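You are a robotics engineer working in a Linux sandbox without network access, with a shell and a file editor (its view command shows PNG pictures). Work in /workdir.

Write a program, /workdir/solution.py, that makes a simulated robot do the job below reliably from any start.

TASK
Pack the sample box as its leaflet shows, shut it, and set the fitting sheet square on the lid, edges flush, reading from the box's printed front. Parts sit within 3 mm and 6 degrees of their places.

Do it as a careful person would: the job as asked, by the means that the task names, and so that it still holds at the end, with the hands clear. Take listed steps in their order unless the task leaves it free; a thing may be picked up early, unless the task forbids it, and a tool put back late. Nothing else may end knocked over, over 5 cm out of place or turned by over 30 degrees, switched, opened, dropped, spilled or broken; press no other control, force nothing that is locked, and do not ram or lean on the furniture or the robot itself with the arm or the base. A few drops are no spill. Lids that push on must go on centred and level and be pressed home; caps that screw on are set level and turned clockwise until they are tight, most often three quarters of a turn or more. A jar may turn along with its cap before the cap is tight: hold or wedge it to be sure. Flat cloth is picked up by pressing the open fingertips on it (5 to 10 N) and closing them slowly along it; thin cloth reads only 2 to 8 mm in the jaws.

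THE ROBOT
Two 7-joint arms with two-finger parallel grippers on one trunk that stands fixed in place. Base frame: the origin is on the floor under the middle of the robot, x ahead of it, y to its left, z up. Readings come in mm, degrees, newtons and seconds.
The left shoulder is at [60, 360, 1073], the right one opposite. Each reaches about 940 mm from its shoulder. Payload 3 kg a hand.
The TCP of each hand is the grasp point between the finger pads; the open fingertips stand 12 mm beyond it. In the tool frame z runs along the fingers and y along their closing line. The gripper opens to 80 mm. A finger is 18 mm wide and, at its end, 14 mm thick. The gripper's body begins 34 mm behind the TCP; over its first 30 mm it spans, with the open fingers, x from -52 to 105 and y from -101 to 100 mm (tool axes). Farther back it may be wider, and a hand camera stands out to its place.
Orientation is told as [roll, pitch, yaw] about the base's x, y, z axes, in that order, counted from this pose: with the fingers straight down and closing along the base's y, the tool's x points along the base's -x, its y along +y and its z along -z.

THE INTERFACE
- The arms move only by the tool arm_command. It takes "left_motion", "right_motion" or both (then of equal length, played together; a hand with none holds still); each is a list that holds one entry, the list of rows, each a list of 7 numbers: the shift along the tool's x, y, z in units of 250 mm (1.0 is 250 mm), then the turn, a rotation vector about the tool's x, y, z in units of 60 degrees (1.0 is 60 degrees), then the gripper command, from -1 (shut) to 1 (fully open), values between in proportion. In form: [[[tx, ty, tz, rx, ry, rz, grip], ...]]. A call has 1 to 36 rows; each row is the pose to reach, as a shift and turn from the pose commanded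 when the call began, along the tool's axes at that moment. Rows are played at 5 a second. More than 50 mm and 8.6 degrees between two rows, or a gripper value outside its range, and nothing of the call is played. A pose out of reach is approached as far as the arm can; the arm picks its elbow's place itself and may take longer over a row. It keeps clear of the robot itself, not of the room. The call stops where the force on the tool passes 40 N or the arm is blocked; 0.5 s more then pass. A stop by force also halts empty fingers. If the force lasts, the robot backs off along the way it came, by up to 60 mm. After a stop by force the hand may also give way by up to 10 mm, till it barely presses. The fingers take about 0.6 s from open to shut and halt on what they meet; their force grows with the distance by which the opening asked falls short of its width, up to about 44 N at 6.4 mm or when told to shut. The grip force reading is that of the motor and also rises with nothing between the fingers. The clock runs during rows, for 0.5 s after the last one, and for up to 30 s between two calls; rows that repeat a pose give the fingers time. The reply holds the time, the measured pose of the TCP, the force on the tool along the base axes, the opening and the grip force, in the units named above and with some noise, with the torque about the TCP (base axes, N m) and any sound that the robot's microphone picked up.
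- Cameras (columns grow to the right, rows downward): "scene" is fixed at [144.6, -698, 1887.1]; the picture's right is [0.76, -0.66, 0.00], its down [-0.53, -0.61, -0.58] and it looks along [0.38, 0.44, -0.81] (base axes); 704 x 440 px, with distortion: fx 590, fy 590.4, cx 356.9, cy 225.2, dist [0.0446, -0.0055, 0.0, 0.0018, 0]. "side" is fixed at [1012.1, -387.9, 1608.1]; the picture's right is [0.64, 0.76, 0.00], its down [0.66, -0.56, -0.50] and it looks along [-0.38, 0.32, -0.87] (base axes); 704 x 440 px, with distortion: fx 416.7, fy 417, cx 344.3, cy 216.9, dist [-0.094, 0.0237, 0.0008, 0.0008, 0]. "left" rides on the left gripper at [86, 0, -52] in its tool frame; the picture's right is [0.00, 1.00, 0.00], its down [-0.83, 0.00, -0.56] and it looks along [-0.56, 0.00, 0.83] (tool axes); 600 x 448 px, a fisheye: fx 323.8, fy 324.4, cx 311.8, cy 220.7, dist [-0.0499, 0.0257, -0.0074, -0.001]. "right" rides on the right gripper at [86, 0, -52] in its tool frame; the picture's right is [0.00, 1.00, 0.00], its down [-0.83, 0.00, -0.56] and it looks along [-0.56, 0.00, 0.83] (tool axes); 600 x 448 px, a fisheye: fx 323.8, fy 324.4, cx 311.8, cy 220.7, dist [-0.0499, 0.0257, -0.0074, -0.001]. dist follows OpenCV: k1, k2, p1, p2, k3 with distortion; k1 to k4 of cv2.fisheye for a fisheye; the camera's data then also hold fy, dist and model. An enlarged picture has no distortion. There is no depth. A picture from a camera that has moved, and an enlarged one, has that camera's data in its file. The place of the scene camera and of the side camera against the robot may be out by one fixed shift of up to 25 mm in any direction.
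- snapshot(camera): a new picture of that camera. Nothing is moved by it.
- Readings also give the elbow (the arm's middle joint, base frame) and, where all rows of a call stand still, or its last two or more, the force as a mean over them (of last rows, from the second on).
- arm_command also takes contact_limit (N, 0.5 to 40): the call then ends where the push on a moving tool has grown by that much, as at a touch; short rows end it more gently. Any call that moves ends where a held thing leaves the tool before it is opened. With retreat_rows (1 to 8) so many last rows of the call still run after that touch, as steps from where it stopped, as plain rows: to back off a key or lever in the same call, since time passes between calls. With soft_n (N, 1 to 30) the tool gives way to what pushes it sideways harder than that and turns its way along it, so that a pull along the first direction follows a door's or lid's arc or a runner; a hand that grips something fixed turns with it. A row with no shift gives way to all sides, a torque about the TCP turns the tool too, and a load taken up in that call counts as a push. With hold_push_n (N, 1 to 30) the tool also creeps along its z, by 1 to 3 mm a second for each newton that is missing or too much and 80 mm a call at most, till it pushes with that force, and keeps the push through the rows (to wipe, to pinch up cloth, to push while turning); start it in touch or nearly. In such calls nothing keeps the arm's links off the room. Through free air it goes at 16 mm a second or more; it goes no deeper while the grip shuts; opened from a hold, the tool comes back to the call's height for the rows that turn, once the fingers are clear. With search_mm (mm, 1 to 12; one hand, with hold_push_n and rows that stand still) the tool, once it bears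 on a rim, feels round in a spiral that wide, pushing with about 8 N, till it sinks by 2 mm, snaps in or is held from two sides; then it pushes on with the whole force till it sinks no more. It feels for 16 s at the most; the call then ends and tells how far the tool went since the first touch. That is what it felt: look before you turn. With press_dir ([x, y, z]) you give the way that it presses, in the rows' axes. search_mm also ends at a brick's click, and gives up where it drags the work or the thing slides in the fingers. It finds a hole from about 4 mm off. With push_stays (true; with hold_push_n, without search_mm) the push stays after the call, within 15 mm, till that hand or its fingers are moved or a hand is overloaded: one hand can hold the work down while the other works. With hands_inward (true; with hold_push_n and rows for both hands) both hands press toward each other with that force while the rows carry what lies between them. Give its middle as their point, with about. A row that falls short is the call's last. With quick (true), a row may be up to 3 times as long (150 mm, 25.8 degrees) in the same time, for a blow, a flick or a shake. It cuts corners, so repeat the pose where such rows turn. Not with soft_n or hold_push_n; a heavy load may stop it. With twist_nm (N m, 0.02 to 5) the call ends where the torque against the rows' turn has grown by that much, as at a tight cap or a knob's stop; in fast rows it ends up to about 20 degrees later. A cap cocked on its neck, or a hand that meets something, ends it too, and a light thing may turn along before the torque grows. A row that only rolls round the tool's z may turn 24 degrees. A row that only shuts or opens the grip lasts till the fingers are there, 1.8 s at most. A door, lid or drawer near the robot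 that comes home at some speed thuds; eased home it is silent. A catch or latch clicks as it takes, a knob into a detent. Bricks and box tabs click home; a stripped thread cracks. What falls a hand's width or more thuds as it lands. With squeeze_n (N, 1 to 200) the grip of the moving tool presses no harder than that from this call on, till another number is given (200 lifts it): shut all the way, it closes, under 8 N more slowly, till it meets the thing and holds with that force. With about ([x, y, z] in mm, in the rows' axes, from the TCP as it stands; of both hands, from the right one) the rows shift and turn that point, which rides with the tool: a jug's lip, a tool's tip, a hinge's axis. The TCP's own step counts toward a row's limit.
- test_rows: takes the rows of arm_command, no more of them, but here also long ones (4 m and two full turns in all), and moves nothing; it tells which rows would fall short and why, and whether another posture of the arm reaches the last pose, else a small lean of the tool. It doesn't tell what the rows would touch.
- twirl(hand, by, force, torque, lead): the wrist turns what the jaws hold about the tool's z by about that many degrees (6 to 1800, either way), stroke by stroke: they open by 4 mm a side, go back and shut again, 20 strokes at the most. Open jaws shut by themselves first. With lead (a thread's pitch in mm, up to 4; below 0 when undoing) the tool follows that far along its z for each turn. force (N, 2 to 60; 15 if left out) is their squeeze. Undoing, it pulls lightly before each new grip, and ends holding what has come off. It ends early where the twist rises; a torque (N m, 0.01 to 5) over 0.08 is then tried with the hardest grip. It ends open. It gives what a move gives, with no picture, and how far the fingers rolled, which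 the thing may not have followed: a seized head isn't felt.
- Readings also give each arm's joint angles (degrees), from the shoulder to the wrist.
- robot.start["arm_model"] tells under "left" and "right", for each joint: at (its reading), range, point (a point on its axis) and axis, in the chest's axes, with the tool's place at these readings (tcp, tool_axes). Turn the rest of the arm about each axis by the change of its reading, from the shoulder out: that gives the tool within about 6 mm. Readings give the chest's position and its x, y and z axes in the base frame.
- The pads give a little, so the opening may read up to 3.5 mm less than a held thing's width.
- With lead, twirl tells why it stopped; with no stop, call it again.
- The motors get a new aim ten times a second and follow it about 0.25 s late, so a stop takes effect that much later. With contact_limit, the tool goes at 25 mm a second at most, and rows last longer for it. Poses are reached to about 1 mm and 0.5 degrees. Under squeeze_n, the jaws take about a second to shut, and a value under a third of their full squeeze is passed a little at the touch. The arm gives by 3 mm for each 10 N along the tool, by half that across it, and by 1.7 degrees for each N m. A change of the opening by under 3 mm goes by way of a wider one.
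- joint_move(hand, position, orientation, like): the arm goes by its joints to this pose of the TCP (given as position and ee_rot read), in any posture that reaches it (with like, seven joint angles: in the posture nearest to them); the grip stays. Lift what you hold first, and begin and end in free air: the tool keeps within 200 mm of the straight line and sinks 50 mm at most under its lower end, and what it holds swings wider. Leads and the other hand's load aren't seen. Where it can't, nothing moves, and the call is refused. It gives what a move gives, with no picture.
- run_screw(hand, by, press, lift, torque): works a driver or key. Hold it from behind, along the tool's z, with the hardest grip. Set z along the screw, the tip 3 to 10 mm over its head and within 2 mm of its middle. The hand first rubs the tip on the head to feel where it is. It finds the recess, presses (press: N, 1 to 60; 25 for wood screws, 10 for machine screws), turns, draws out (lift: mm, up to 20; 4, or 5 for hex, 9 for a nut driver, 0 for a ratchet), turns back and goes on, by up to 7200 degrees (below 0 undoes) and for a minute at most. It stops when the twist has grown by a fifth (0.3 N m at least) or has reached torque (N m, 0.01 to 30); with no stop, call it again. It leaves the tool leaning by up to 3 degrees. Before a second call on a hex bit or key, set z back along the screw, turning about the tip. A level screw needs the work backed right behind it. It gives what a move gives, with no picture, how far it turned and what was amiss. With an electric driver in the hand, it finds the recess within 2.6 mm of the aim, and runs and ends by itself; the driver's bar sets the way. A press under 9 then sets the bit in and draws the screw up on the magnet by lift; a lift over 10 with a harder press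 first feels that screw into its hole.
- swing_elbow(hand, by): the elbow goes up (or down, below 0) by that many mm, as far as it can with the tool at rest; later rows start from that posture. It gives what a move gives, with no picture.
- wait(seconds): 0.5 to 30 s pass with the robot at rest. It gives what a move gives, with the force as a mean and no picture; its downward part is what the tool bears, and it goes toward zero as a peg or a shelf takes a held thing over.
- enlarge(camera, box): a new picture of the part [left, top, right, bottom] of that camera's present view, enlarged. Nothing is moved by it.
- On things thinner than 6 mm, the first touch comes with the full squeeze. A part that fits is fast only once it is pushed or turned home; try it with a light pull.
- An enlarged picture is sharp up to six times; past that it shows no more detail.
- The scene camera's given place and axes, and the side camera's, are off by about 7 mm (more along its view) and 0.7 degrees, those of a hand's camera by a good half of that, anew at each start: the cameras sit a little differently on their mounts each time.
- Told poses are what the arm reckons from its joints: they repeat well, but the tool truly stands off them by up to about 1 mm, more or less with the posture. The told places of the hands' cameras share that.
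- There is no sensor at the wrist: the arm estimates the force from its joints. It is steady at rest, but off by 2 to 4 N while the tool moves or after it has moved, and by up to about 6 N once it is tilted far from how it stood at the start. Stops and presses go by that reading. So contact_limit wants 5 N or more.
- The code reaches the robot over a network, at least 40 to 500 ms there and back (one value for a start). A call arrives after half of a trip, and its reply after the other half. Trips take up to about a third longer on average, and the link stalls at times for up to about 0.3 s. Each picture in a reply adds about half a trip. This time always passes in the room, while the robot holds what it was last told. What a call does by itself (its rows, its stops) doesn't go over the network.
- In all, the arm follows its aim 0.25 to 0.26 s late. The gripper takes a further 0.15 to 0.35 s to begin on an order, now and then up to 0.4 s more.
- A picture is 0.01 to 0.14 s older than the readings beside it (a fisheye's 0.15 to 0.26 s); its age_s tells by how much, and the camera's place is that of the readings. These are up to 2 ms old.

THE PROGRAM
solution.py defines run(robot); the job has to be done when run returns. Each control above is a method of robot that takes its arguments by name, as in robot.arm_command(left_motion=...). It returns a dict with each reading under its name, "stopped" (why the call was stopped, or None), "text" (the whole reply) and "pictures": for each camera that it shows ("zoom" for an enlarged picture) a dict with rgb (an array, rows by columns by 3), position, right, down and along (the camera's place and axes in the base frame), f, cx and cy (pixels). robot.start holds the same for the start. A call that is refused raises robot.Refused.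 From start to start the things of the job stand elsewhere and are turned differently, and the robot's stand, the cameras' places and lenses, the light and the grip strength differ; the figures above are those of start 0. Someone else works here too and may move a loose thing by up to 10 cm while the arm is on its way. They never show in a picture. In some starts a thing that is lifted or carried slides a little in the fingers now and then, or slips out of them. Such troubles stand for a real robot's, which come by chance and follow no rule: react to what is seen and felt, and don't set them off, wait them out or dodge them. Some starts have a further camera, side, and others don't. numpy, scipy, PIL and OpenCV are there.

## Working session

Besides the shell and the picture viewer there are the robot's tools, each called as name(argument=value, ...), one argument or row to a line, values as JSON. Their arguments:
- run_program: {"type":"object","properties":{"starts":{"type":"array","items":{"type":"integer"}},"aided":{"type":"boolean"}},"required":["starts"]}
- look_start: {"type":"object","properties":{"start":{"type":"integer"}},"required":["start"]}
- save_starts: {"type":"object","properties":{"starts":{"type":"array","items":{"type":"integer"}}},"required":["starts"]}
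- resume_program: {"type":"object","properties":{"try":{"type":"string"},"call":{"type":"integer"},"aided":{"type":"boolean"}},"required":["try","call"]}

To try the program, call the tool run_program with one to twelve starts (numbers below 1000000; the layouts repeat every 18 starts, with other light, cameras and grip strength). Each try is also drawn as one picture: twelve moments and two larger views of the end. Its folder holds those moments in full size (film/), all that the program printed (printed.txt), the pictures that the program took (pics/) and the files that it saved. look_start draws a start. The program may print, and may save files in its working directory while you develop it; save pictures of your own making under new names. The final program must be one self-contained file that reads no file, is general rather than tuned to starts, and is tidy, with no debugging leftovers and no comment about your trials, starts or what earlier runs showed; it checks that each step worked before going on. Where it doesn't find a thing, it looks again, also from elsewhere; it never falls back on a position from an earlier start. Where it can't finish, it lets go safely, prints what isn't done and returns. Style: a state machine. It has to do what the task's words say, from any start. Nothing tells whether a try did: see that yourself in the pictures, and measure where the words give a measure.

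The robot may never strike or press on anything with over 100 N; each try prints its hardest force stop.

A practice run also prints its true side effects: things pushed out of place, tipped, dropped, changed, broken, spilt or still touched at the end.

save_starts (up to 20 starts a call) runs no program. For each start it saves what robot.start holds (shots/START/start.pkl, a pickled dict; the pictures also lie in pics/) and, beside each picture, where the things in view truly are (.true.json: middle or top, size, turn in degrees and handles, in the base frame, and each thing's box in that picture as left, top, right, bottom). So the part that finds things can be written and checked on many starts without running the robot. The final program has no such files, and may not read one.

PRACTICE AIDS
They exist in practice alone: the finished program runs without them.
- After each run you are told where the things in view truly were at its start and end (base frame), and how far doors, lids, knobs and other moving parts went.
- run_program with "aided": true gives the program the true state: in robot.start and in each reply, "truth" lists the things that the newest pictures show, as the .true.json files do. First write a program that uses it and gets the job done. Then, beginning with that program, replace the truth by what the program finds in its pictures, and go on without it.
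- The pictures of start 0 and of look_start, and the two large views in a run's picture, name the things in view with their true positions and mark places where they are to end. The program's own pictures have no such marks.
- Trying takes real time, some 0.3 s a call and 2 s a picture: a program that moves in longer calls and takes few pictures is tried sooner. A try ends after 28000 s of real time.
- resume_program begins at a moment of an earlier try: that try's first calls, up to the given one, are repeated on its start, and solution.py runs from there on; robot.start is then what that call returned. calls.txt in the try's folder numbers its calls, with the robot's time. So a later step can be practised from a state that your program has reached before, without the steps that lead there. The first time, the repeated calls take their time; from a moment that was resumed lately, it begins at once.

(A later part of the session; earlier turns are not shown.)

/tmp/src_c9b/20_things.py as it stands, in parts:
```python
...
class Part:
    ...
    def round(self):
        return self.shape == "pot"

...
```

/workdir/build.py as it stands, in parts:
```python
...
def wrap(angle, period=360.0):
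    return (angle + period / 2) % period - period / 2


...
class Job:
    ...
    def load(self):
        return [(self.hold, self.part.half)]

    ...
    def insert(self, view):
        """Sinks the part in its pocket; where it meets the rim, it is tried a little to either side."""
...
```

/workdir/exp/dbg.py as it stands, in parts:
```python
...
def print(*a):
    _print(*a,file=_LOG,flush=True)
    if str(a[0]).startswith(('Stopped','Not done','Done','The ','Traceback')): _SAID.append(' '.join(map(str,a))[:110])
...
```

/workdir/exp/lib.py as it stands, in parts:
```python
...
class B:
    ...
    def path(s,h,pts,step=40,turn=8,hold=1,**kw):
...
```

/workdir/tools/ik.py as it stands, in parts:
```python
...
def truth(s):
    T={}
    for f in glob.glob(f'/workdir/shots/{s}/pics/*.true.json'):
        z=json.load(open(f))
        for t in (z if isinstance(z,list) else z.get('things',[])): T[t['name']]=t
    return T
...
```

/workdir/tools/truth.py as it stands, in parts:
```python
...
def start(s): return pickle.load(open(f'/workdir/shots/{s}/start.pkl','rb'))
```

```bash
cd /workdir; cat src/60_job.py
```

```text
# ---------------------------------------------------------------- the job

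# Views: the camera's x, y and height, the tool's yaw, and the slant of the line of sight.
FIRST_VIEWS = ((430, -130, 450, 0, 22), (470, 60, 470, 0, 25), (470, -300, 470, 0, 25))
PART_VIEWS = ((-70, -280, 330, 10, 10), (50, -330, 330, 90, 20), (180, -250, 350, 160, 0), (110, -80, 340, 195, 8))
SLANTED_BOX_VIEW, BOX_VIEW, FRONT_VIEW = (0, 20, 330, -45, 22), (-60, -20, 350, 0, 15), (-170, 0, 320, 0, 35)
CLOSE_BOX_VIEW, SHEET_VIEW = (-40, 0, 250, 0, 10), (-150, 185, 260, -50, 36)
LID_VIEWS = {"right": (140, -210, 340, 100, 25), "left": (10, 130, 340, 10, 12)}
BEHIND_VIEWS = ((190, -190, 340, 110, 25), (210, -50, 360, 150, 0))
LEFT_VIEWS = ((-80, 10, 330, 10, 12), (-90, 230, 330, 0, 12), (20, 300, 330, -90, 18), (130, 170, 340, -175, 5))

PECKS = 0.0, 0.0, -1.0, 1.0, -1.8, 1.8

# Scooping: the sheet's tilt, the fingers' slope and their opening, from under the edge to the grip.
SCOOP = ((2, 40, 80), (6, 33, 70), (10, 26, 56), (14, 20, 40), (18, 19, 20), (20, 20, 8), (20, 20, 0))
UNSCOOP = ((17, 17, 8), (13, 20, 40), (10, 26, 66), (8.5, 36, 80))
SCOOP_SLOPE, SCOOP_INSET, PAD_BACK = 42.0, 8.0, 8.0
SCOOP_POSTURE = [40.0, 8.0, -28.0, 137.0, -116.0, 18.0, 46.0]
SHEET_RUN_ON = 15.0  # by this much the sheet runs on over the lid as it is let go


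def scoop_pose(sheet, pivot, skew, sheet_tilt, slope, opening):
    """The tool with its lower pad under the end of a sheet that tilts about a line at this x.

    A skewed hand takes the sheet near its corner, which would otherwise touch the palm.
    """
    arm = pivot + SHEET_LENGTH / 2 - SCOOP_INSET
    touch = shift(pivot - arm * cos(sheet_tilt), -1.3 * skew, arm * sin(sheet_tilt) - SHEET_THICKNESS)
    slant = turn(y=sheet_tilt) @ turn(z=skew) @ turn(y=slope - sheet_tilt - 90)
    return sheet @ touch @ slant @ tool_pose((0, 0, 0), -90) @ shift(0, opening / 2, PAD_BACK)


class Job:
    """The state machine. Each state is a method that returns the next one."""

    def __init__(self, robot):
        self.robot = robot
        self.scene = Scene()
        self.right, self.left = (Arm(robot, name) for name in HANDS)
        self.planners = {arm: Planner(self.scene, arm) for arm in (self.right, self.left)}
        self.arm = self.right
        self.attempts = Counter()
        self.part = self.hold = self.span = None
        self.sheet_hold = None
        self.holding_lid = self.sheet_set = False

    @property
    def planner(self):
        return self.planners[self.arm]

    def run(self):
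        state = self.survey
        try:
            while state:
                state = state()
        except (Trouble, self.robot.Refused) as trouble:
            print("Stopped:", trouble)
            self.let_go()
        for arm in (self.right, self.left):
            self.park(arm)
        self.report()

    def attempt(self, what, limit):
        self.attempts[what] += 1
        if self.attempts[what] > limit:
            raise Trouble(f"could not {what}")

    def report(self):
        left_over = [f"pack the {part.name}" for part in PARTS if part not in self.scene.packed]
        left_over += ["shut the lid"] * bool(self.scene.lid) + ["set the sheet on the lid"] * (not self.sheet_set)
        print("Not done: " + ", ".join(left_over) if left_over else "Done.")

    # Moving about and looking

    def soar(self, arm, goal, jaws):
        """Rises above everything and goes to a pose that is as high, by the joints if the straight way ends at a limit."""
        rise = CRUISE - arm.pose[2, 3]
        if rise > 30:
            arm.move(shift(z=rise) @ arm.pose)
        return arm.move(goal, jaws=jaws) or not arm.stopped and arm.take_posture(goal, HOME_POSTURE)

    def park(self, arm):
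        goal = arm.viewpoint(np.array([330, 400 * arm.side, TABLE + 420]), 0, tilt(arm.mount))
        for _ in range(2):
            if gap(arm.pose, goal)[0] > 30:
                self.soar(arm, goal, arm.jaws)
        return gap(arm.pose, goal)[0] < 100

    def make_room(self, arm):
        """Only one arm at a time moves over the bench."""
        if not self.holding_lid and not self.park(self.left if arm is self.right else self.right):
            raise Trouble("one arm is in the way of the other")

    def fly(self, arm, goal):
        self.make_room(arm)
        return self.soar(arm, goal, FULL_OPENING)

    def travel(self, arm, goal, jaws=None, load=()):
        self.make_room(arm)
        opening = arm.opening if jaws is None else max(jaws, arm.opening)
        return arm.move(*self.planners[arm].route(goal, opening, load), jaws=jaws, step=25.0 if load else 40.0)

    def look(self, arm):
        """Takes a picture and brings the scene up to date with it."""
        view = arm.picture()
        if arm is self.arm and self.hold is not None:
            view.blinds.append((arm.pose @ self.hold, self.part.half + 2))
        view.shows_box = self.scene.take_in(view)
        if self.scene.ground:
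            self.scene.review(view)
        return view

    def viewpoint(self, arm, spot, frame=None):
        frame = self.scene.box if frame is None else frame
        return arm.viewpoint(carry(frame, spot[:3]), heading(frame) + spot[3], spot[4])

    def look_from(self, arm, spot, frame=None):
        self.fly(arm, self.viewpoint(arm, spot, frame))
        return self.look(arm)

    def find_box(self):
        for spot in FIRST_VIEWS:
            view = self.look_from(self.right, spot, shift(z=TABLE))
            if view.shows_box:
                return view
        raise Trouble("the box is not to be seen")

    def take_stock(self, views):
        """Looks for every part that is unaccounted for, and maps the ground."""
        for part in self.missing():
            self.scene.find_part(part, views)
        for view in views:
            self.scene.map_ground(view)

    def missing(self):
        return [part for part in PARTS if part not in {**self.scene.packed, **self.scene.loose, **self.scene.doubtful}]

    def measure_lid(self, arm):
        for spot in (LID_VIEWS[arm.name], FRONT_VIEW):
            angle = self.scene.lid_angle(self.look_from(arm, spot))
            if angle is not None:
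                self.scene.lid = 0.0 if angle < 2.0 else LID_OPEN if angle > LID_OPEN - 10 else angle
                return self.scene.lid
        raise Trouble("the lid is not to be seen")

    def find_sheet(self, views):
        """Looks for the sheet on its rest, on the shut lid and on the bench."""
        heights = [REST_SIZE[2]] + [LID_TOP] * (not self.scene.lid) + [0.0]
        self.scene.sheet = None
        if not any(self.scene.find_sheet(views, height + SHEET_THICKNESS) for height in heights):
            return False
        if self.sheet_lies_at(REST_SIZE[2]):
            self.scene.rest = self.scene.sheet @ shift(z=-SHEET_THICKNESS - REST_SIZE[2] / 2)
        return True

    def sheet_lies_at(self, height):
        return abs(self.scene.sheet[2, 3] - TABLE - height) < 6

    # States: taking stock

    def survey(self):
        views = [self.find_box()] + [self.look_from(self.right, spot) for spot in (SLANTED_BOX_VIEW, *PART_VIEWS)]
        left_views = [self.look_from(self.left, spot) for spot in LEFT_VIEWS]
        for fixture in FIXTURES:
            self.scene.find_fixture(fixture, views + left_views)
        self.find_sheet(left_views)
        self.take_stock(views + left_views)
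        return self.choose

    def tactic(self, part, lid):
        """The state, arm and part with which to get at this part, with the lid at this angle, or None."""
        planners = [planner for arm, planner in self.planners.items() if arm is self.right or lid == LID_OPEN]
        for planner in planners:
            if planner.best_grasp(part, lid=lid):
                return self.pick, planner.arm, part
        near = [other for other, pose in self.scene.loose.items()
                if other is not part and gap(pose, self.scene.loose[part])[0] < 130]
        for planner, other in product(planners, near):
            if planner.best_grasp(other, lid=lid) and planner.best_grasp(part, [other], lid):
                return self.pick, planner.arm, other
        return next(((self.drag, planner.arm, part) for planner in planners if planner.dragging(part, lid)), None)

    def choose(self):
        """Decides which part to take up next and how, and whether the lid has to make way for it."""
        scene = self.scene
        waiting = [part for part in PARTS if part not in scene.packed]
        if scene.doubtful:
            return self.examine
        if not waiting:
            return self.inspect
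        for planner in self.planners.values():
            planner.verdicts.clear()
        if self.holding_lid:
            tactics = (self.tactic(part, LID_AJAR) for part in waiting if part in scene.loose and not self.tactic(part, LID_OPEN))
            state, self.arm, self.part = next(filter(None, tactics), (self.open_lid, self.right, None))
            return state
        self.part = waiting[0]
        if self.part in scene.loose:
            tactic = self.tactic(self.part, LID_OPEN)
            if tactic:
                state, self.arm, self.part = tactic
                return state
            if self.tactic(self.part, LID_AJAR):
                return self.hold_lid
            del scene.loose[self.part]
        return self.search

    def search(self):
        """Looks over the bench again; a part that is nowhere on it lies under the lid."""
        self.attempt(f"find the {self.part.name} where a hand can take it", 5)
        views = []
        for spot in (*PART_VIEWS, BOX_VIEW):
            views.append(self.look_from(self.right, spot))
            if self.scene.find_part(self.part, views[-1:]):
                break
        self.take_stock(views)
        return self.hold_lid if self.part in self.missing() and not self.holding_lid else self.choose

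    def examine(self):
        """Looks at a doubtful part from several sides, until it is clear where it lies and which way up."""
        arm, scene = self.right, self.scene
        part = next(iter(scene.doubtful))
        self.attempt(f"make out how the {part.name} lies", 20)
        views, guesses, weight = [], [], 0.0

        def likeliest():
            return max((scene.weigh(part, guess, views) for guess in guesses), key=lambda verdict: verdict[0])

        for tool in self.planners[arm].peeks(part):
            self.travel(arm, tool, FULL_OPENING)
            views.append(self.look(arm))
            guesses += scene.guesses(part, views[-1])
            if guesses:
                arm.enlarge(views[-1], carry(likeliest()[2], CORNERS * part.half))
                weight, marked, pose = likeliest()
                if weight:
                    scene.doubtful[part] = pose
                if marked and part.shape != "rail":
                    break
        scene.settle(part, weight > 0)
        return self.choose

    # States: the lid

    def take_lid(self):
        """Takes the lid's side edge loosely between the left fingers; tells whether that worked."""
        arm, scene = self.left, self.scene
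        self.look_from(arm, LID_VIEWS["left"])
        box, (pose, opening) = scene.box, cage(scene.box, scene.lid)
        if self.travel(arm, shift(*40 * box[:3, 1]) @ pose, opening + 30):
            self.look(arm)
            self.holding_lid = gap(box, scene.box)[0] < 5 and arm.move(pose, step=15.0, contact_limit=8) and arm.grip(opening)
            if not self.holding_lid:
                self.leave_lid()
        return self.holding_lid

    def lead_lid(self, to):
        scene = self.scene
        poses, openings = zip(*(cage(scene.box, angle) for angle in np.linspace(scene.lid, to, int(abs(to - scene.lid) / 4) + 2)))
        self.left.play(poses, openings)
        scene.lid = to
        scene.doubt_box(2.0)

    def leave_lid(self):
        arm = self.left
        arm.move(shift(*40 * self.scene.box[:3, 1]) @ arm.pose, step=10.0)
        arm.move(shift(z=90) @ arm.pose)
        self.holding_lid = False

    def lay_lid_back(self):
        self.park(self.right)
        self.lead_lid(LID_OPEN - 2)
        self.left.grip(self.left.jaws + 25)
        self.leave_lid()
        self.scene.lid = LID_OPEN

    def hold_lid(self):
        """Holds the lid ajar with the left hand, so that the right one gets at what lay under it."""
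        self.attempt("get at what lies under the lid", 5)
        if self.take_lid():
            self.lead_lid(LID_AJAR)
            self.take_stock([self.look_from(self.right, spot) for spot in BEHIND_VIEWS])
        return self.choose

    def open_lid(self):
        self.attempt("open the lid again", 7)
        if self.holding_lid or self.take_lid():
            self.lay_lid_back()
        if not self.measure_lid(self.left):
            raise Trouble("the lid fell shut")
        return self.choose if self.scene.lid == LID_OPEN else self.open_lid

    def shut_lid(self):
        self.attempt("shut the lid", 3)
        if self.take_lid():
            self.lead_lid(LID_AJAR)
            self.leave_lid()
            self.scene.lid = 0.0
        return self.shut_lid if self.measure_lid(self.left) > LID_AJAR else self.press_lid

    def press_lid(self):
        """Presses the lid home near its front edge."""
        arm, scene = self.left, self.scene
        self.attempt("press the lid home", 3)
        home = scene.box @ tool_pose((25 - BOX_DEPTH / 2, 0, LID_TOP + TIP))
        if self.travel(arm, shift(z=15 + BOX_DEPTH * sin(scene.lid)) @ home, 0.0):
            arm.move(shift(z=-6) @ home, step=3.0, contact_limit=12)
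            arm.move(shift(z=40) @ home, step=15.0)
        return self.press_lid if self.measure_lid(arm) else self.locate_sheet

    # States: the parts

    def pick(self):
        arm, part, scene = self.arm, self.part, self.scene
        self.attempt(f"pick up the {part.name}", 16)
        arm.raise_elbow()
        for _ in range(3):
            planned = scene.loose[part]
            grasp = next((grasp for grasp in self.planner.grasps(part, planned, self.planner.room([part]))
                          if arm.can_follow([grasp.stand_off, grasp.tool])), None)
            if grasp is None or not self.travel(arm, grasp.stand_off, grasp.jaws):
                del scene.loose[part]
                break
            view = self.look(arm)
            if part not in scene.loose:
                break
            moved = scene.loose[part] @ inverse(planned)
            tool = view.aim(moved @ grasp.tool)
            if gap(tool, grasp.tool)[0] < 3 and self.planner.clear(self.planner.room([part]), tool, grasp.jaws, 1):
                return self.close_on(grasp, tool)
        return self.choose

    def drag(self):
        """Slides a part out of a tight corner under the fingertips."""
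        arm, part, scene = self.arm, self.part, self.scene
        self.attempt(f"slide the {part.name} out", 5)
        planned, (tool, slide) = scene.loose[part], self.planner.dragging(part)
        if self.travel(arm, shift(z=STAND_OFF) @ tool, 0.0):
            self.look(arm)
            if part in scene.loose and gap(planned, scene.loose[part])[0] < 4:
                self.slide(arm, tool, slide, 9.0)
                scene.loose[part] = slide @ planned
                arm.grip(FULL_OPENING / 2)
                self.look(arm)
        return self.choose

    def slide(self, arm, tool, motion, force):
        """Sets the fingertips on a thing at this pose, moves them while they press, and lifts them off.

        A thing turns under them only while it slides, so they go round small loops as they turn.
        """
        arm.move(shift(z=8) @ tool, step=20.0)
        arm.move(shift(z=-2) @ tool, step=1.5, contact_limit=5)
        press = {"hold_push_n": force, "press_dir": (-arm.pose[2, :3]).tolist()}
        arm.play([arm.pose] * 3, **press)
        loops = int(abs(heading(motion)) / 8 + 0.8)
        way = arm.line(arm.pose, motion @ arm.pose, 3.0, abs(heading(motion)) / (14 * loops) if loops else 1.0)
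        angles = np.linspace(0, 360 * loops, len(way) + 1)[1:]
        arm.play([shift(6 * cos(angle) - 6, 6 * sin(angle)) @ pose for angle, pose in zip(angles, way)], **press)
        arm.move(shift(z=12) @ arm.pose, step=5.0)
        arm.move(shift(z=STAND_OFF - 12) @ arm.pose, step=25.0)

    def close_on(self, grasp, tool):
        arm, part = self.arm, self.part
        away = shift(*STAND_OFF * grasp.out) @ tool
        arm.move(shift(*25 * grasp.out) @ tool, step=15.0)
        if arm.move(tool, step=5.0, contact_limit=9):
            arm.settle(tool)
            arm.grip(0.0, squeeze_n=part.squeeze)
            if abs(arm.opening - grasp.span + 1) < 3.5:
                del self.scene.loose[part]
                self.hold, self.span = grasp.hold, grasp.span
                arm.move(shift(*-20 * grasp.out) @ away, step=8.0)
                return self.carry
            arm.grip(grasp.jaws)
        else:
            self.planner.blocked.append(tool)
        arm.move(away, step=15.0)
        self.scene.doubt(part, self.scene.loose[part])
        return self.choose

    def load(self):
        return [(self.hold, self.part.half)]

    def check_hold(self):
        """Looks at the part in the fingers; returns the picture, or None if it does not show how the part is held."""
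        if not self.holding():
            return None
        view = self.look(self.arm)
        view.blinds.pop()
        hold = self.scene.fit_held(self.part, self.hold, view)
        if hold is None:
            self.arm.rest()
            return None
        self.hold = hold
        return view

    def holding(self):
        return self.arm.opening > min(self.part.size) / 2

    def carry(self):
        """Decides whether the part goes into the box now or is set down first."""
        seen = self.check_hold()
        if not self.holding():
            return self.dropped
        due = next(part for part in PARTS if part not in self.scene.packed)
        ready = seen and self.part is due and self.scene.lid == LID_OPEN
        return self.pack if ready and self.planner.packing(self.part, self.hold, self.span) is not None else self.set_aside

    def set_aside(self):
        """Sets the part down on the bench, turning it toward upright if it has tumbled."""
        arm, part, planned = self.arm, self.part, self.hold
        self.attempt(f"set the {part.name} down", 16)
        arm.raise_elbow()
        parking = self.planner.parking(part, planned, self.span)
        if parking is None:
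            raise Trouble(f"there is no room to set the {part.name} down")
        spot, pose = parking
        arrived = self.travel(arm, shift(*-20 * spot.out) @ spot.stand_off, load=self.load())
        self.check_hold()
        if not self.holding():
            return self.dropped
        distance, angle = gap(planned, self.hold)
        if distance > 3 or angle > 3:
            return self.set_aside
        goal, above = shift(z=-0.5) @ spot.tool @ planned @ inverse(self.hold), arm.pose
        if arrived:
            arm.move(goal, step=5.0, contact_limit=7)
        if not self.holding():
            return self.dropped
        if not np.all(np.less(gap(arm.pose, goal), (4, 3))):
            self.planner.blocked.append(goal)
            arm.move(above, step=10.0)
            return self.set_aside
        self.release(spot.jaws, spot.out)
        if part in self.scene.upset:
            self.scene.doubt(part, pose)
        else:
            self.scene.loose[part] = pose
            self.look(arm)
        return self.choose

    def release(self, jaws, out):
        arm = self.arm
        arm.grip(jaws)
        self.hold = None
        arm.move(shift(*15 * out) @ arm.pose, step=5.0)
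        arm.move(shift(*(STAND_OFF - 15) * out) @ arm.pose, step=20.0)

    def pack(self):
        """Brings the part over its pocket and down to the foam, steering by pictures that show both."""
        arm, part, scene = self.arm, self.part, self.scene
        self.attempt(f"get the {part.name} into its pocket", 6)
        view = None
        for height in (BOX_HEIGHT + 14, FOAM_TOP + 6):
            aim = self.planner.packing(part, self.hold, self.span)
            if aim is None:
                return self.withdraw
            goal = scene.box @ shift(z=height + part.half[2] - aim[2, 3]) @ aim @ inverse(self.hold)
            arrived = self.lower(view.aim(goal)) if view else self.travel(arm, goal, load=self.load())
            view = self.check_hold()
            if view and not arrived:
                self.planner.blocked.append(scene.box @ aim @ inverse(self.hold))
            if not (arrived and view and view.shows_box):
                return self.withdraw
        return self.insert(view)

    def insert(self, view):
        """Sinks the part in its pocket; where it meets the rim, it is tried a little to either side."""
        arm, part, scene = self.arm, self.part, self.scene
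        for aside in PECKS:
            aim = self.planner.packing(part, self.hold, self.span)
            if aim is None:
                break
            self.lower(view.aim(scene.box @ aim @ inverse(self.hold) @ shift(x=aside)))
            closer = self.check_hold()
            if closer is None:
                break
            view = closer if closer.shows_box else view
            off = inverse(aim) @ inverse(scene.box) @ view.locate(arm.pose) @ self.hold
            if np.abs(off[:2, 3]).max() < 2.2 and off[2, 3] < 1.5 and tilt(off) < 2.5:
                self.release(self.span + RELEASE_SWING - 2, UP)
                scene.doubt_box(3.0 if part.shape == "rail" else 0.7)
                return self.check_pocket
            arm.move(shift(z=max(FOAM_TOP + 4 + part.half[2] - aim[2, 3] - off[2, 3], 3)) @ arm.pose, step=5.0)
        return self.withdraw

    def lower(self, goal):
        """Gets in line above the goal, then comes down on it by touch."""
        arm = self.arm
        above = shift(z=max(arm.pose[2, 3] - goal[2, 3], 0)) @ goal
        return arm.move(above, step=10.0, swing=3.0) and arm.move(goal, step=4.0, contact_limit=7)

    def withdraw(self):
        """Lifts the part out of the box for another go."""
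        arm = self.arm
        if not self.holding():
            return self.dropped
        bottom = (arm.pose @ self.hold)[2, 3] - self.part.half[2]
        arm.move(shift(z=max(TABLE + BOX_HEIGHT + 30 - bottom, 20)) @ arm.pose, step=10.0)
        return self.carry

    def seated(self, part, view):
        """Whether the part lies in its pocket; where the picture leaves a doubt, a second one is taken from above it."""
        scene = self.scene
        scene.packed[part] = part.seat()
        pose, seated = scene.fit_in_box(part, view)
        if not seated:
            pose, seated = scene.fit_in_box(part, self.look_from(self.right, (part.pocket[0] - 50, part.pocket[1] / 2, 240, 0, 15)))
        del scene.packed[part]
        if seated:
            scene.packed[part] = inverse(scene.box) @ pose
        elif pose is not None:
            scene.loose[part] = pose
        return seated

    def check_pocket(self):
        self.scene.packed[self.part] = self.part.seat()
        if self.seated(self.part, self.look(self.arm)):
            print(f"Packed the {self.part.name}.")
        return self.choose

    def inspect(self):
        """A last look at every part in the box before the lid hides them."""
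        self.attempt("get every part to lie in its pocket", 4)
        view = self.look_from(self.right, CLOSE_BOX_VIEW)
        return self.shut_lid if all(self.seated(part, view) for part in PARTS) else self.choose

    def dropped(self):
        arm, part = self.arm, self.part
        print(f"The {part.name} slipped out of the fingers.")
        self.scene.doubt(part, shift(*(arm.pose @ self.hold)[:2, 3], TABLE + part.half[2]) @ turn(z=heading(arm.pose @ self.hold)))
        self.hold = None
        arm.move(shift(z=60) @ arm.pose, step=20.0)
        return self.choose

    # States: the sheet

    def locate_sheet(self):
        self.attempt("find the sheet", 6)
        views = []
        for spot in LEFT_VIEWS:
            views.append(self.look_from(self.left, spot))
            if len(views) > 1 and self.find_sheet(views):
                return self.square_sheet if self.sheet_lies_at(LID_TOP) else self.scoop_sheet
        return self.locate_sheet

    def scoop_sheet(self):
        """Gets the lower finger under the end of the sheet that overhangs its rest, and lifts it into the grip."""
        arm, scene = self.left, self.scene
        self.attempt("pick up the sheet", 4)
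        if not self.sheet_lies_at(REST_SIZE[2]):
            raise Trouble("the sheet lies flat on the bench")
        end = turn(z=0 if scene.sheet[0, 0] > 0 else 180)

        def pose(*stage):
            return scoop_pose(scene.sheet @ end, REST_SIZE[0] / 2, *stage)

        def before(back):
            return shift(*(scene.sheet @ end)[:3, :3] @ [-back, 0, -2.5]) @ pose(skew, 0, SCOOP_SLOPE, FULL_OPENING)

        skew = next((skew for skew in range(0, 30, 3) if arm.bend(pose(skew, *SCOOP[-1])) > 30), 30)
        self.fly(arm, shift(z=170) @ before(35))
        arm.take_posture(shift(z=150) @ before(35), SCOOP_POSTURE)
        if not (arm.move(shift(z=30) @ before(35), step=20.0) and arm.move(before(35), step=5.0, contact_limit=9)):
            return self.locate_sheet
        sheet = scene.fit_sheet(scene.sheet, [self.look(arm)], 2.0)
        if sheet is None:
            return self.locate_sheet
        scene.sheet = sheet
        arm.settle(before(30))
        arm.move(before(0), step=6.0, contact_limit=9)
        for stage in SCOOP:
            arm.move(pose(skew, *stage), jaws=stage[2], step=5.0, swing=3.0)
        arm.grip(0.0, squeeze_n=200)
        self.sheet_hold = end, skew
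        scene.sheet = None
        return self.lay_sheet

    def lay_sheet(self):
        """Brings the sheet round over the lid, rests its far end there and lowers the near one.

        It is turned while it hangs straight down, which keeps the wrist clear of its limits.
        """
        arm, scene = self.left, self.scene
        self.attempt("lay the sheet on the lid", 4)
        end, skew = self.sheet_hold
        box, place = scene.box, scene.sheet_place @ end @ shift(-SHEET_RUN_ON)
        landing = scoop_pose(place, SHEET_LENGTH / 2, skew, *UNSCOOP[0][:2], 0)
        lifted, above = (shift(z=max(TABLE + 220 - at[2, 3], 0)) @ at for at in (arm.pose, landing))
        hanging = [tool_pose((*carry(at, (0, 0, 100))[:2], TABLE + 320), yaw_of(at)) for at in (lifted, landing)]
        arrived = arm.move(lifted, step=15.0) and arm.move(*hanging, above, step=25.0, swing=5.0)
        if arrived:
            self.look(arm)
            arrived = gap(box, scene.box)[0] < 6 and arm.move(shift(z=20) @ landing, step=15.0) and arm.move(shift(z=1) @ landing, step=8.0)
        if arrived:
            for stage in UNSCOOP:
                arm.move(scoop_pose(place, SHEET_LENGTH / 2, skew, *stage), jaws=stage[2], step=5.0, swing=3.0)
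            arm.move(shift(*-36 * place[:3, 0]) @ arm.pose, step=3.0)
        elif arm.lost_hold:
            print("The sheet slipped out of the fingers.")
        else:
            return self.lay_sheet
        self.sheet_hold = None
        arm.move(shift(z=CRUISE - arm.pose[2, 3]) @ arm.pose, step=25.0)
        arm.take_posture(self.viewpoint(arm, LEFT_VIEWS[0]), HOME_POSTURE)
        return self.locate_sheet

    def square_sheet(self):
        """Turns and slides the sheet under the open fingertips until its edges are flush with the lid's."""
        arm, scene = self.left, self.scene
        self.attempt("square the sheet", 10)
        view = self.look_from(arm, SHEET_VIEW)
        scene.sheet = scene.fit_sheet(scene.sheet, [view], 6.0)
        if scene.sheet is None or not view.shows_box:
            return self.locate_sheet
        error = inverse(scene.sheet_place) @ scene.sheet
        off = np.linalg.norm(error[:2, 3]) + SHEET_LENGTH / 2 * abs(np.radians(heading(error)))
        if off < (1.2 if self.attempts["square the sheet"] < 6 else 2.4):
            self.sheet_set = True
            return None
        spin, middle = np.clip(-1.5 * heading(error), -120, 120), shift(*scene.sheet[:2, 3], scene.sheet_place[2, 3] + TIP)
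        press = middle @ tool_pose((0, 0, 0), arm.middle_yaw(middle @ FINGERS_DOWN) - spin / 2)
        goal = shift(*scene.sheet_place[:2, 3], middle[2, 3]) @ turn(z=spin) @ turn_of(press)
        arm.move(shift(z=STAND_OFF) @ press)
        self.slide(arm, view.aim(press), goal @ inverse(press), 6.0)
        scene.sheet = scene.sheet_place
        scene.doubt_box(0.7)
        return self.square_sheet

    def let_go(self):
        """Puts down whatever a hand still holds."""
        if self.hold is not None:
            arm = self.arm
            arm.move(shift(z=TABLE - (arm.pose @ self.hold)[2, 3]) @ arm.pose, step=5.0, contact_limit=7)
            self.release(self.span + RELEASE_SWING, UP)
        if self.holding_lid:
            self.lay_lid_back()


def run(robot):
    Job(robot).run()
```

```bash
cd /workdir; cat exp/dbg.py; cat exp/sheet.py; cat exp/drop.py; cat tools/lg.sh; cat tools/ik.py; cat mk.sh
```

```text
import json, time, traceback
_T={}; _N=[0]; _J=[None]
_TN={'rail':'sample rail','small block':'small show block','medium block':'medium show block','large block':'large show block','white pot':'white cap pot','orange pack':'orange seal pack','yellow pot':'yellow grease pot'}
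np.set_printoptions(precision=2,suppress=True,linewidth=200)
_LOG=open('log.txt','w'); _print=print; _SAID=[]
def print(*a):
    _print(*a,file=_LOG,flush=True)
    if str(a[0]).startswith(('Stopped','Not done','Done','The ','Traceback')): _SAID.append(' '.join(map(str,a))[:110])
def _f(p): return 'None' if p is None else f'{place_of(p)} {rotvec(p)}'
class _R:
    def __init__(s,r): s.r=r; s.start=r.start; s.Refused=r.Refused; s.n=0; s.t=0
    def __getattr__(s,k):
        def call(**a):
            try: z=getattr(s.r,k)(**a)
            except s.r.Refused as e: print('  REFUSED',k,e); raise
            s.n+=1; s.t=z.get('time_s',s.t); s.last=z
            for t in z.get('truth') or []: _T[t['name']]=t
            if z.get('stopped'): print(f'  #{s.n} STOP',z['stopped'][8:75])
            if z.get('heard'): print(f'  #{s.n} heard',z['heard'])
            if k=='test_rows' and 'fall short' in z['text']: print(f'  #{s.n} test:',z['text'][:160].replace('\n',' '))
            if k=='arm_command': s.cmd=z
            if k=='swing_elbow': print('   elbow',z[a['hand']+'_joint angles'])
            return z
        return call
def _wrap(cls,name,after):
    f=getattr(cls,name)
    def g(*a,**k):
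        r=f(*a,**k); after(r,*a,**k); return r
    setattr(cls,name,g)
def _pic(v,arm):
    j=_J[0]; z=j.robot.last; p=z['pictures'][arm.name]; n=f'v{j.robot.n:03d}'; v.name=n
    cv2.imwrite(n+'.png',p['rgb'][:,:,::-1]); d={k:(x.tolist() if hasattr(x,'tolist') else x) for k,x in p.items() if k!='rgb'}
    sc=j.scene; d.update(tool=arm.pose.tolist(),width=arm.opening,hand=arm.name,truth=z.get('truth'),state=sc.state.tolist(),cover=sc.cover.tolist(),lid=sc.lid,
        part=j.part and j.part.name,hold=None if j.hold is None else j.hold.tolist(),doubtful={p.name:q.tolist() for p,q in sc.doubtful.items()},upset=[p.name for p in sc.upset],packed={p.name:q.tolist() for p,q in sc.packed.items()},loose={p.name:q.tolist() for p,q in sc.loose.items()},
        sheet=None if sc.sheet is None else sc.sheet.tolist(),rest=None if sc.rest is None else sc.rest.tolist(),bench={k:x.tolist() for k,x in sc.bench.items()})
    json.dump(d,open(n+'.json','w'))
_wrap(Arm,'picture',_pic)
def _play(r,arm,poses,*a,**k):
    if not r: print(f'  #{_J[0].robot.n} short',arm.name,np.array(gap(arm.pose,poses[-1])),'joints',_J[0].robot.cmd[arm.name+'_joint angles'],'F',_J[0].robot.cmd[arm.name+'_contact_force'],'w',arm.opening)
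_wrap(Arm,'play',_play)
_wrap(Scene,'take_in',lambda r,s,v: None if r else print('  ',v.name,'no box'))
def _held(r,s,part,hold,v):
    o='' if r is None or not v.shows_box else 'in box '+_f(inverse(s.box@part.seat())@v.true_tool@r)
    print('  ',v.name,'held w',v.opening,'d',_f(None if r is None else r@inverse(hold)),o)
_wrap(Scene,'fit_held',_held)
_wrap(Scene,'fit_in_box',lambda r,s,p,v: print('  ',v.name,'pocket',r[1],_f(None if r[0] is None else inverse(s.box@p.seat())@r[0])))
_wrap(Scene,'lid_angle',lambda r,s,v: print('  ',v.name,'lid',r and round(r,1),_T.get('sample box lid',{}).get('now','')))
_wrap(Scene,'find_part',lambda r,s,p,vs: print('   find',p.name,r and carry(inverse(s.box),place_of({**s.loose,**s.doubtful}[p])).round(),vs[-1].name))
_wrap(Scene,'fit_sheet',lambda r,s,p,vs,*a: print('  ',vs[-1].name,'sheet',_f(None if r is None else inverse(s.sheet_place)@r)))
_wrap(Arm,'take_posture',lambda r,a,*z: print('   posture',a.name,_J[0].robot.last[a.name+'_joint angles']))
_wrap(Arm,'grip',lambda r,a,w,**k: w or print('   grip',a.opening))
_wrap(Scene,'find_fixture',lambda r,s,f,v: print('   fixtures',len(s.fixtures)))
_wrap(Planner,'parking',lambda r,s,p,h,w: print('   parking',r and _f(inverse(s.scene.box)@r[1]),r and yaw_and_lean(r[0].tool)))
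def _tr(p):
    t=_T.get(_TN[p.name]); return t and (t['centre'],t['yaw'],t['tilt'])
_wrap(Scene,'settle',lambda r,s,p,f: print('   settle',p.name,*((place_of(s.loose[p]).round(),'z',s.loose[p][:3,2].round(2),'turns',p.turns(s.loose[p])) if f else ['MISSING']),'truth',_tr(p)))
_wrap(Scene,'doubt',lambda r,s,p,q: print('   doubt',p.name,place_of(q).round(),'truth',_tr(p)))
def _zoom(r,a,v,pts):
    if v.zoom:
        p=_J[0].robot.last['pictures']['zoom']; cv2.imwrite('z'+v.name+'.png',p['rgb'][:,:,::-1]); json.dump({k:(x.tolist() if hasattr(x,'tolist') else x) for k,x in p.items() if k!='rgb'},open('z'+v.name+'.json','w'))
_wrap(Arm,'enlarge',_zoom)
def _state(name):
    f=getattr(Job,name)
    def g(j,*a):
        print(f'#{j.robot.n} t={j.robot.t:.0f} {name}',j.part.name+' '+j.arm.name[0] if j.part and name in('pick','search','set_aside','pack','drag') else '',
              *([round(yaw_and_lean(a[1])[0]),yaw_and_lean(a[1])[1].round(),'jaws',a[0].jaws,'out',a[0].out] if name=='close_on' else []))
        return f(j,*a)
    setattr(Job,name,g)
for _n in 'examine press_lid inspect drag survey search hold_lid open_lid shut_lid pick close_on set_aside pack withdraw dropped locate_sheet scoop_sheet lay_sheet square_sheet'.split(): _state(_n)
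def run(robot):
    j=_J[0]=Job(_R(robot))
    try: j.run()
    except Exception: print(traceback.format_exc())
    _print(' | '.join(_SAID)); print('calls',j.robot.n,'time',j.robot.t,'cpu',round(time.process_time()))
def _skip(j):
    j.scene.lid=LID_OPEN
    return j.shut_lid
Job.choose=_skip
def _cmd(r,arm,rows,**k):
    j=_J[0]
    if arm.name=='left' and j.attempts['pick up the sheet'] and j.attempts['square the sheet']<1:
        print(f'  #{j.robot.n} J',np.round(j.robot.cmd['left_joint angles']),place_of(arm.pose).round(),'yaw',round(yaw_of(arm.pose)),'lean',round(np.linalg.norm(yaw_and_lean(arm.pose)[1])),'elbow',arm.elbow.round())
_wrap(Arm,'command',_cmd)
_DROPPED=set(); _carry=Job.carry
def _dropper(j):
    p=j.part; arm=j.arm
    if p in _DROPPED or not j.holding() or j.holding_lid or p.name not in WHICH: return _carry(j)
    _DROPPED.add(p); rg=np.random.default_rng(int(abs(j.scene.box[1,3])*10)+PARTS.index(p)+SEED)
    room=j.planner.room([p])
    for _ in range(1500):
        t=tool_pose((*(arm.pose[:2,3]+rg.uniform(-1,1,2)*(40+_/10)),TABLE+rg.uniform(75,100)),yaw_of(arm.pose)+rg.uniform(-90,90),rg.uniform(-20,30),rg.choice([-1,1])*rg.uniform(40,56))
        if arm.reaches(t,125) and j.planner.clearance(room,t,80,j.load())>8 and not j.scene.over_box(t,35) and j.scene.ground.on_bench(place_of(t)+CORNERS*[70,70,0]) and arm.can_follow([t]): break
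    else: print('   no drop'); return _carry(j)
    j.travel(arm,t,load=j.load()); arm.grip(80.); arm.move(shift(z=30)@arm.pose@shift(z=-35)); arm.move(tool_pose(place_of(arm.pose)+20*UP,yaw_of(arm.pose)))
    j.hold=inverse(arm.pose)@t@j.hold
    return j.dropped
Job.carry=_dropper
WHICH=[p.name for p in PARTS]; SEED=0
Job.inspect=lambda j: None
# lg.sh RUN [START] : condensed log
for d in /workdir/runs/$(printf %03d $1)_start${2:-*}; do echo "== $d"; awk '/ test: /{n++; if(n==1) print substr($0,1,130); next} {if(n>1) print "   (+" n-1 " tests)"; n=0; print substr($0,1,170)}' $d/log.txt | grep -v "no box\|   find \|fixtures\|elbow\|held w\|grip \|pocket True\|^Packed\|slipped out\| examine\|survey" | sed 's/np.float64//; s/array//g; s/ jaws.*//; s/\([0-9]\)\.[0-9]\{3,\}/\1/g; s/\.0\b//g; s/  */ /g; s/\. / /g; s/\.\]/]/g; s/t=[0-9]* //' | awk '/^#/{printf "\n%s",$0; next}{printf " |%s",$0}' | awk '/ (pick|close_on|pack) /{printf " ~%s",$0; next}{printf "\n%s",$0}'; echo; done
import sys; sys.path.insert(0,'/workdir/tools')
from rv import *
class K:
    def __init__(s,name,start=0):
        st=pickle.load(open(f'/workdir/shots/{start}/start.pkl','rb')); m=st['arm_model'][name]
        s.at=np.array(m['at']); s.rng=np.array(m['range']); s.P=np.array(m['point'])+st['chest position']; s.A=unit(np.array(m['axis']))
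        s.T=shift(*(np.array(m['tcp'])+st['chest position'])); s.T[:3,:3]=np.array(m['tool_axes']).T
    def fk(s,q):
        M=np.eye(4); ax=[];pt=[]
        for p,a,d in zip(s.P,s.A,q-s.at):
            ax.append(M[:3,:3]@a); pt.append(carry(M,p)); M=M@shift(*p)@turn(*a*d)@shift(*-p)
        return M@s.T,np.array(ax),np.array(pt)
    def ik(s,T,q,n=60,clip=True):
        q=np.array(q,float)
        for _ in range(n):
            M,ax,pt=s.fk(q); e=np.r_[(T-M)[:3,3]/300,np.radians(rotvec(turn_of(T)@inverse(turn_of(M))))]
            if np.linalg.norm(e)<2e-3: return q
            Jm=np.vstack([np.cross(ax,M[:3,3]-pt).T/300,ax.T]); d=np.degrees(Jm.T@np.linalg.solve(Jm@Jm.T+1e-3*np.eye(6),e))
            q+=d*min(1,25/np.abs(d).max())
            if clip: q=np.clip(q,*s.rng.T)
        return None
    def margin(s,q): return np.minimum(q-s.rng[:,0],s.rng[:,1]-q).min()
def truth(s):
    T={}
    for f in glob.glob(f'/workdir/shots/{s}/pics/*.true.json'):
        z=json.load(open(f))
        for t in (z if isinstance(z,list) else z.get('things',[])): T[t['name']]=t
    return T
if __name__=='__main__':
    k=K('left'); rg=np.random.default_rng(0)
    for s in map(int,sys.argv[1:]):
        t=truth(s)['fitting sheet']; sh=shift(*t['centre'][:2],766)@turn(z=wrap(t['yaw'],180))
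        Ps=[shift(-35)@scoop_pose(sh,72.5,0,42,80)]+[scoop_pose(sh,72.5,*g) for g in SCOOP]; Ps.append(shift(z=70)@Ps[-1])
        R=[]
        for _ in range(60):
            q=k.ik(Ps[3],rg.uniform(*k.rng.T))
            if q is None: continue
            Q=[k.ik(p,q) for p in Ps]
            if any(x is None for x in Q): continue
            el=k.fk(q)[2][3]
            R.append((min(map(k.margin,Q)),Q[0].round(),Q[-2].round(),el.round()))
        R.sort(key=lambda r:-r[0]); print(s,t['centre'][:2],t['yaw'],len(R))
        for r in R[:3]: print('   ',round(r[0]),*r[1:])
cd /workdir
python3 - "$@" <<'P'
import sys,glob
parts=[open(f).read().strip('\n') for f in sorted(glob.glob('src/*.py'))]
open('build.py','w').write('\n\n\n'.join(parts)+'\n')
parts+=[open(f'exp/{n}.py').read().strip('\n') for n in sys.argv[1:]]
open('solution.py','w').write('\n\n\n'.join(parts)+'\n')
P
python3 -m py_compile solution.py
```

```bash
cd /workdir; sh tools/lg.sh 037 10 | cut -c1-220 | head -120
```

```text
== /workdir/runs/031_start10
awk: fatal: cannot open file `/workdir/runs/031_start10/log.txt' for reading: No such file or directory
```

```bash
cd /workdir; sh tools/lg.sh 37 10 | cut -c1-900 | head -60; grep " J " runs/037_start17/log.txt | cut -c1-140; python3 -c "
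import pickle
st=pickle.load(open('shots/0/start.pkl','rb')); print(st['arm_model']['left']['range'])"
```

```text
== /workdir/runs/037_start10

 | v022 sheet [-234.93 64.57 -25.73] [ -0 -0 -117.86]
#22 shut_lid  | #30 heard click | v034 lid None -0 | v036 lid 0 -0
#36 press_lid  | #38 STOP in row 9 (left hand): the force on the tool changed by as much as w | #38 short left [6.43 0.25] joints [34.6, 38.9, 7.1, 104.6, -7.7, 36.8, 55.7] F [0.3, 1.2, -1.3] w 0 | v042 lid None -0 | v044 lid 0.2 -0
#44 locate_sheet  | v048 sheet [-242.05 61.58 -25.08] [ -0 -0 -116.63]
#48 scoop_sheet  | posture left [41.2, -2.5, -25, 146.7, -128.9, 17.6, 51.5] | v053 sheet [-241.91 60.85 -25.81] [ 0 0 63.2]
#65 lay_sheet  | posture left [40.8, 31.3, -9.7, 86.8, 22.7, 77.8, 43.6]
#78 locate_sheet  | v082 sheet [1.98 0.59 0.19] [ -0 -0 -178.54]
#82 square_sheet  | v084 sheet [1.85 0.15 0.7 ] [0 0 1.45] | #87 STOP in row 8 (left hand): the force on the tool changed by as much as w | #87 short left [1.73 0.28] joints [37.6, 43.6, 0.6, 95.2, -0.7, 41.2, -43.3] F [-0.1, 1.8, -0.2] w 80.1 ~#91 square_sheet  | v094 sheet [ 1.01 0.15 -0.3 ] [0 0 0.09] |Not done: pack the rail, pack the small block, pack the medium block, pack the large block, pack the white pot, pack the orange pack, pack the yellow pot |calls 96 time 179.3 cpu 14
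  #45 J [   6.    6.   -2.  134. -114.   16.   39.] [618. 299. 956.] yaw -74 lean 48 elbow [ 177.  351. 1378.]
  #47 J [  25.   27.  -17.  127. -140.   20.   75.] [617. 300. 817.] yaw -74 lean 48 elbow [ 264.  293. 1319.]
  #48 J [  24.   32.  -16.  125. -142.   22.   79.] [618. 299. 787.] yaw -74 lean 48 elbow [ 282.  284. 1301.]
  #50 J [  24.   32.  -16.  124. -143.   23.   80.] [622. 299. 787.] yaw -74 lean 48 elbow [ 283.  285. 1299.]
  #51 J [  24.   32.  -16.  124. -142.   22.   79.] [623. 298. 787.] yaw -74 lean 48 elbow [ 284.  284. 1299.]
  #52 J [  24.   32.  -16.  124. -143.   22.   80.] [624. 299. 787.] yaw -74 lean 48 elbow [ 284.  286. 1298.]
  #53 J [  23.   35.  -16.  118. -141.   19.   77.] [653. 300. 786.] yaw -74 lean 48 elbow [ 297.  286. 1285.]
  #54 J [  24.   34.  -17.  120. -140.   22.   76.] [652. 300. 797.] yaw -74 lean 50 elbow [ 290.  285. 1292.]
  #55 J [  27.   32.  -18.  124. -142.   31.   80.] [648. 298. 808.] yaw -74 lean 57 elbow [ 278.  276. 1301.]
  #56 J [  29.   30.  -18.  128. -143.   41.   81.] [643. 296. 816.] yaw -75 lean 64 elbow [ 271.  269. 1305.]
  #57 J [  31.   30.  -17.  131. -143.   49.   82.] [640. 295. 823.] yaw -76 lean 70 elbow [ 268.  263. 1306.]
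  #58 J [  32.   31.  -18.  131. -143.   51.   82.] [641. 295. 824.] yaw -77 lean 72 elbow [ 268.  261. 1305.]
  #59 J [  32.   30.  -18.  131. -143.   49.   81.] [640. 294. 824.] yaw -77 lean 70 elbow [ 267.  262. 1306.]
  #60 J [  32.   31.  -18.  131. -143.   50.   81.] [639. 295. 820.] yaw -78 lean 71 elbow [ 269.  261. 1304.]
  #61 J [  32.   31.  -18.  131. -143.   50.   81.] [639. 295. 820.] yaw -78 lean 71 elbow [ 269.  261. 1304.]
  #62 J [  31.   11.  -20.  136. -138.   40.   65.] [640. 294. 950.] yaw -78 lean 70 elbow [ 190.  314. 1369.]
  #63 J [  14.   14.   10.  104.   -3.   62. -132.] [ 635.  121. 1050.] yaw -156 lean 0 elbow [ 207.  310. 1360.]
  #64 J [ -72.   67.   80.  136.   29.   16. -209.] [596. 176. 950.] yaw -171 lean 73 elbow [ 231.  616. 1182.]
  #66 J [ -71.   83.   70.  134.   -1.   12. -196.] [595. 177. 866.] yaw -171 lean 73 elbow [ 239.  633. 1081.]
  #67 J [ -70.   86.   68.  133.   -2.   12. -197.] [596. 176. 849.] yaw -170 lean 74 elbow [ 241.  632. 1067.]
  #68 J [ -70.   85.   68.  133.   -2.   12. -197.] [596. 176. 852.] yaw -171 lean 73 elbow [ 241.  632. 1071.]
  #69 J [ -68.   82.   68.  134.   -5.   11. -192.] [595. 173. 852.] yaw -170 lean 70 elbow [ 248.  627. 1084.]
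  #70 J [ -64.   75.   68.  134.   -4.    8. -187.] [598. 168. 852.] yaw -169 lean 64 elbow [ 264.  610. 1124.]
  #71 J [ -58.   64.   66.  134.   -2.    6. -180.] [600. 162. 849.] yaw -169 lean 55 elbow [ 282.  573. 1181.]
  #72 J [ -63.   64.   66.  134.   -4.   10. -181.] [600. 198. 849.] yaw -169 lean 55 elbow [ 261.  593. 1181.]
  #73 J [ -75.   52.   85.  137.    2.   20. -172.] [599. 197. 990.] yaw -168 lean 54 elbow [ 204.  585. 1261.]
  #75 J [10. 24. 14. 99.  7. 77. 32.] [589. 101. 979.] yaw 11 lean 22 elbow [ 254.  304. 1330.]
  #77 J [ -2.  14.   7. 111.   0.  77.   5.] [580. 311. 979.] yaw 0 lean 22 elbow [ 217.  355. 1359.]
[[-164.0, 164.0], [-99.0, 99.0], [-164.0, 164.0], [6.0, 174.0], [-164.0, 164.0], [-33.0, 179.0], [-209.0, 119.0]]
```

```bash
cd /workdir; cat tools/rv.py | head -30; grep -n "SHEET\|REST_\|CRUISE\|STAND_OFF =" src/20_things.py src/40_scene.py src/50_plan.py | head -40; ls shots | tr '\n' ' '; python3 - <<'E'
import sys; sys.path.insert(0,'/workdir/tools')
from ik import *
for s in range(18):
    t=truth(s); b=t['sample box']; sh=t['fitting sheet']
    print(s,np.round(b['centre'][:2]),b['yaw'],np.round(sh['centre'][:2]),sh['yaw'], round(wrap(sh['yaw']-b['yaw'])))
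E
```

```text
import sys; sys.path.insert(0,'/workdir/tools')
from ds import *
import pickle,os
np.set_printoptions(precision=2,suppress=True,linewidth=200)
class RB: pass
PN={p.name:p for p in PARTS}
def rundir(n,s=None): return sorted(glob.glob(f'/workdir/runs/{int(n):03d}_start{"*" if s is None else s}'))[0]
def meta(d,n): return json.load(open(f'{d}/{n}.json'))
def names(d): return sorted(os.path.basename(f)[:-5] for f in glob.glob(d+'/v[0-9]*.json'))
def job(d):
    s=int(d.split('start')[1])%18; rb=RB(); rb.start=pickle.load(open(f'/workdir/shots/{s}/start.pkl','rb')); return Job(rb)
def survey(d):
    j=job(d); sc=j.scene; views=[]
    for n in names(d):
        if meta(d,n)['loose']: break
        v=loadview(f'{d}/{n}'); v.name=n; v.shows_box=sc.take_in(v); views.append(v)
    for F in FIXTURES: sc.find_fixture(F,views)
    j.find_sheet([v for v in views if v.hand=='left']); j.take_stock(views)
    return j,views
def restore(j,d,n):
    m=meta(d,n); sc=j.scene; sc.state=np.array(m['state']); sc.cover=np.array(m['cover']); sc.lid=m['lid']
    sc.packed={PN[k]:np.array(x) for k,x in m['packed'].items()}; sc.loose={PN[k]:np.array(x) for k,x in m['loose'].items()}
    sc.doubtful={PN[k]:np.array(x) for k,x in m.get('doubtful',{}).items()}; sc.upset={PN[k] for k in m.get('upset',[])}
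    sc.sheet=m['sheet'] and np.array(m['sheet']); sc.rest=m['rest'] and np.array(m['rest']); sc.bench={k:np.array(x) for k,x in m['bench'].items()}
    j.part=m['part'] and PN[m['part']]; j.hold=m['hold'] and np.array(m['hold'])
    if sc.ground is None: sc.ground=Ground(sc.box)
    v=loadview(f'{d}/{n}'); v.name=n; (j.right if v.hand=='right' else j.left).pose=v.tool
    return v,m
def hmap(j,things=(),k=3):
    g=j.scene.ground; g.distance(np.zeros(3)); H=(g.distances<0).sum(2)*6
src/20_things.py:9:SHEET_LENGTH, SHEET_WIDTH, SHEET_THICKNESS = 210.0, 148.0, 1.0
src/20_things.py:10:REST_SIZE = 145.0, 85.0, 35.0
src/20_things.py:246:    return rectangle(0, 0, 0, SHEET_LENGTH / 2, SHEET_WIDTH / 2, DARKER)
src/40_scene.py:4:WORK_ZONE, SHEET_ZONE = ((-240.0, 420.0), (-500.0, 420.0)), ((-320.0, 440.0), (-340.0, 560.0))
src/40_scene.py:100:        return self.box @ shift(z=LID_TOP + SHEET_THICKNESS) @ turn(z=-90)
src/40_scene.py:108:        x, y = SHEET_LENGTH / 2, SHEET_WIDTH / 2
src/40_scene.py:109:        sheet = [] if self.sheet is None else [cuboid(self.sheet, (-x, x), (-y, y), (-SHEET_THICKNESS, 0))]
src/40_scene.py:110:        return sheet + ([] if self.rest is None else [(self.rest, np.array(REST_SIZE) / 2 + [4, 8, 0])])
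src/40_scene.py:359:        for score, pose in search(views, plain_pattern("white", SHEET_LENGTH / 2, SHEET_WIDTH / 2), 152, self.box,
src/40_scene.py:360:                                  SHEET_ZONE, height, range(0, 180, 4), screens, cell=4.0):
src/50_plan.py:3:CRUISE = TABLE + 260.0
src/50_plan.py:4:STAND_OFF = 55.0
src/50_plan.py:349:        for height in np.arange(min(arm.pose[2, 3], goal[2, 3]), max(goal[2, 3], CRUISE) + 40, 20):
0 1 10 11 12 13 14 15 16 17 2 3 4 5 6 7 8 9 Traceback (most recent call last):
  File "<stdin>", line 4, in <module>
KeyError: 'sample box'
```

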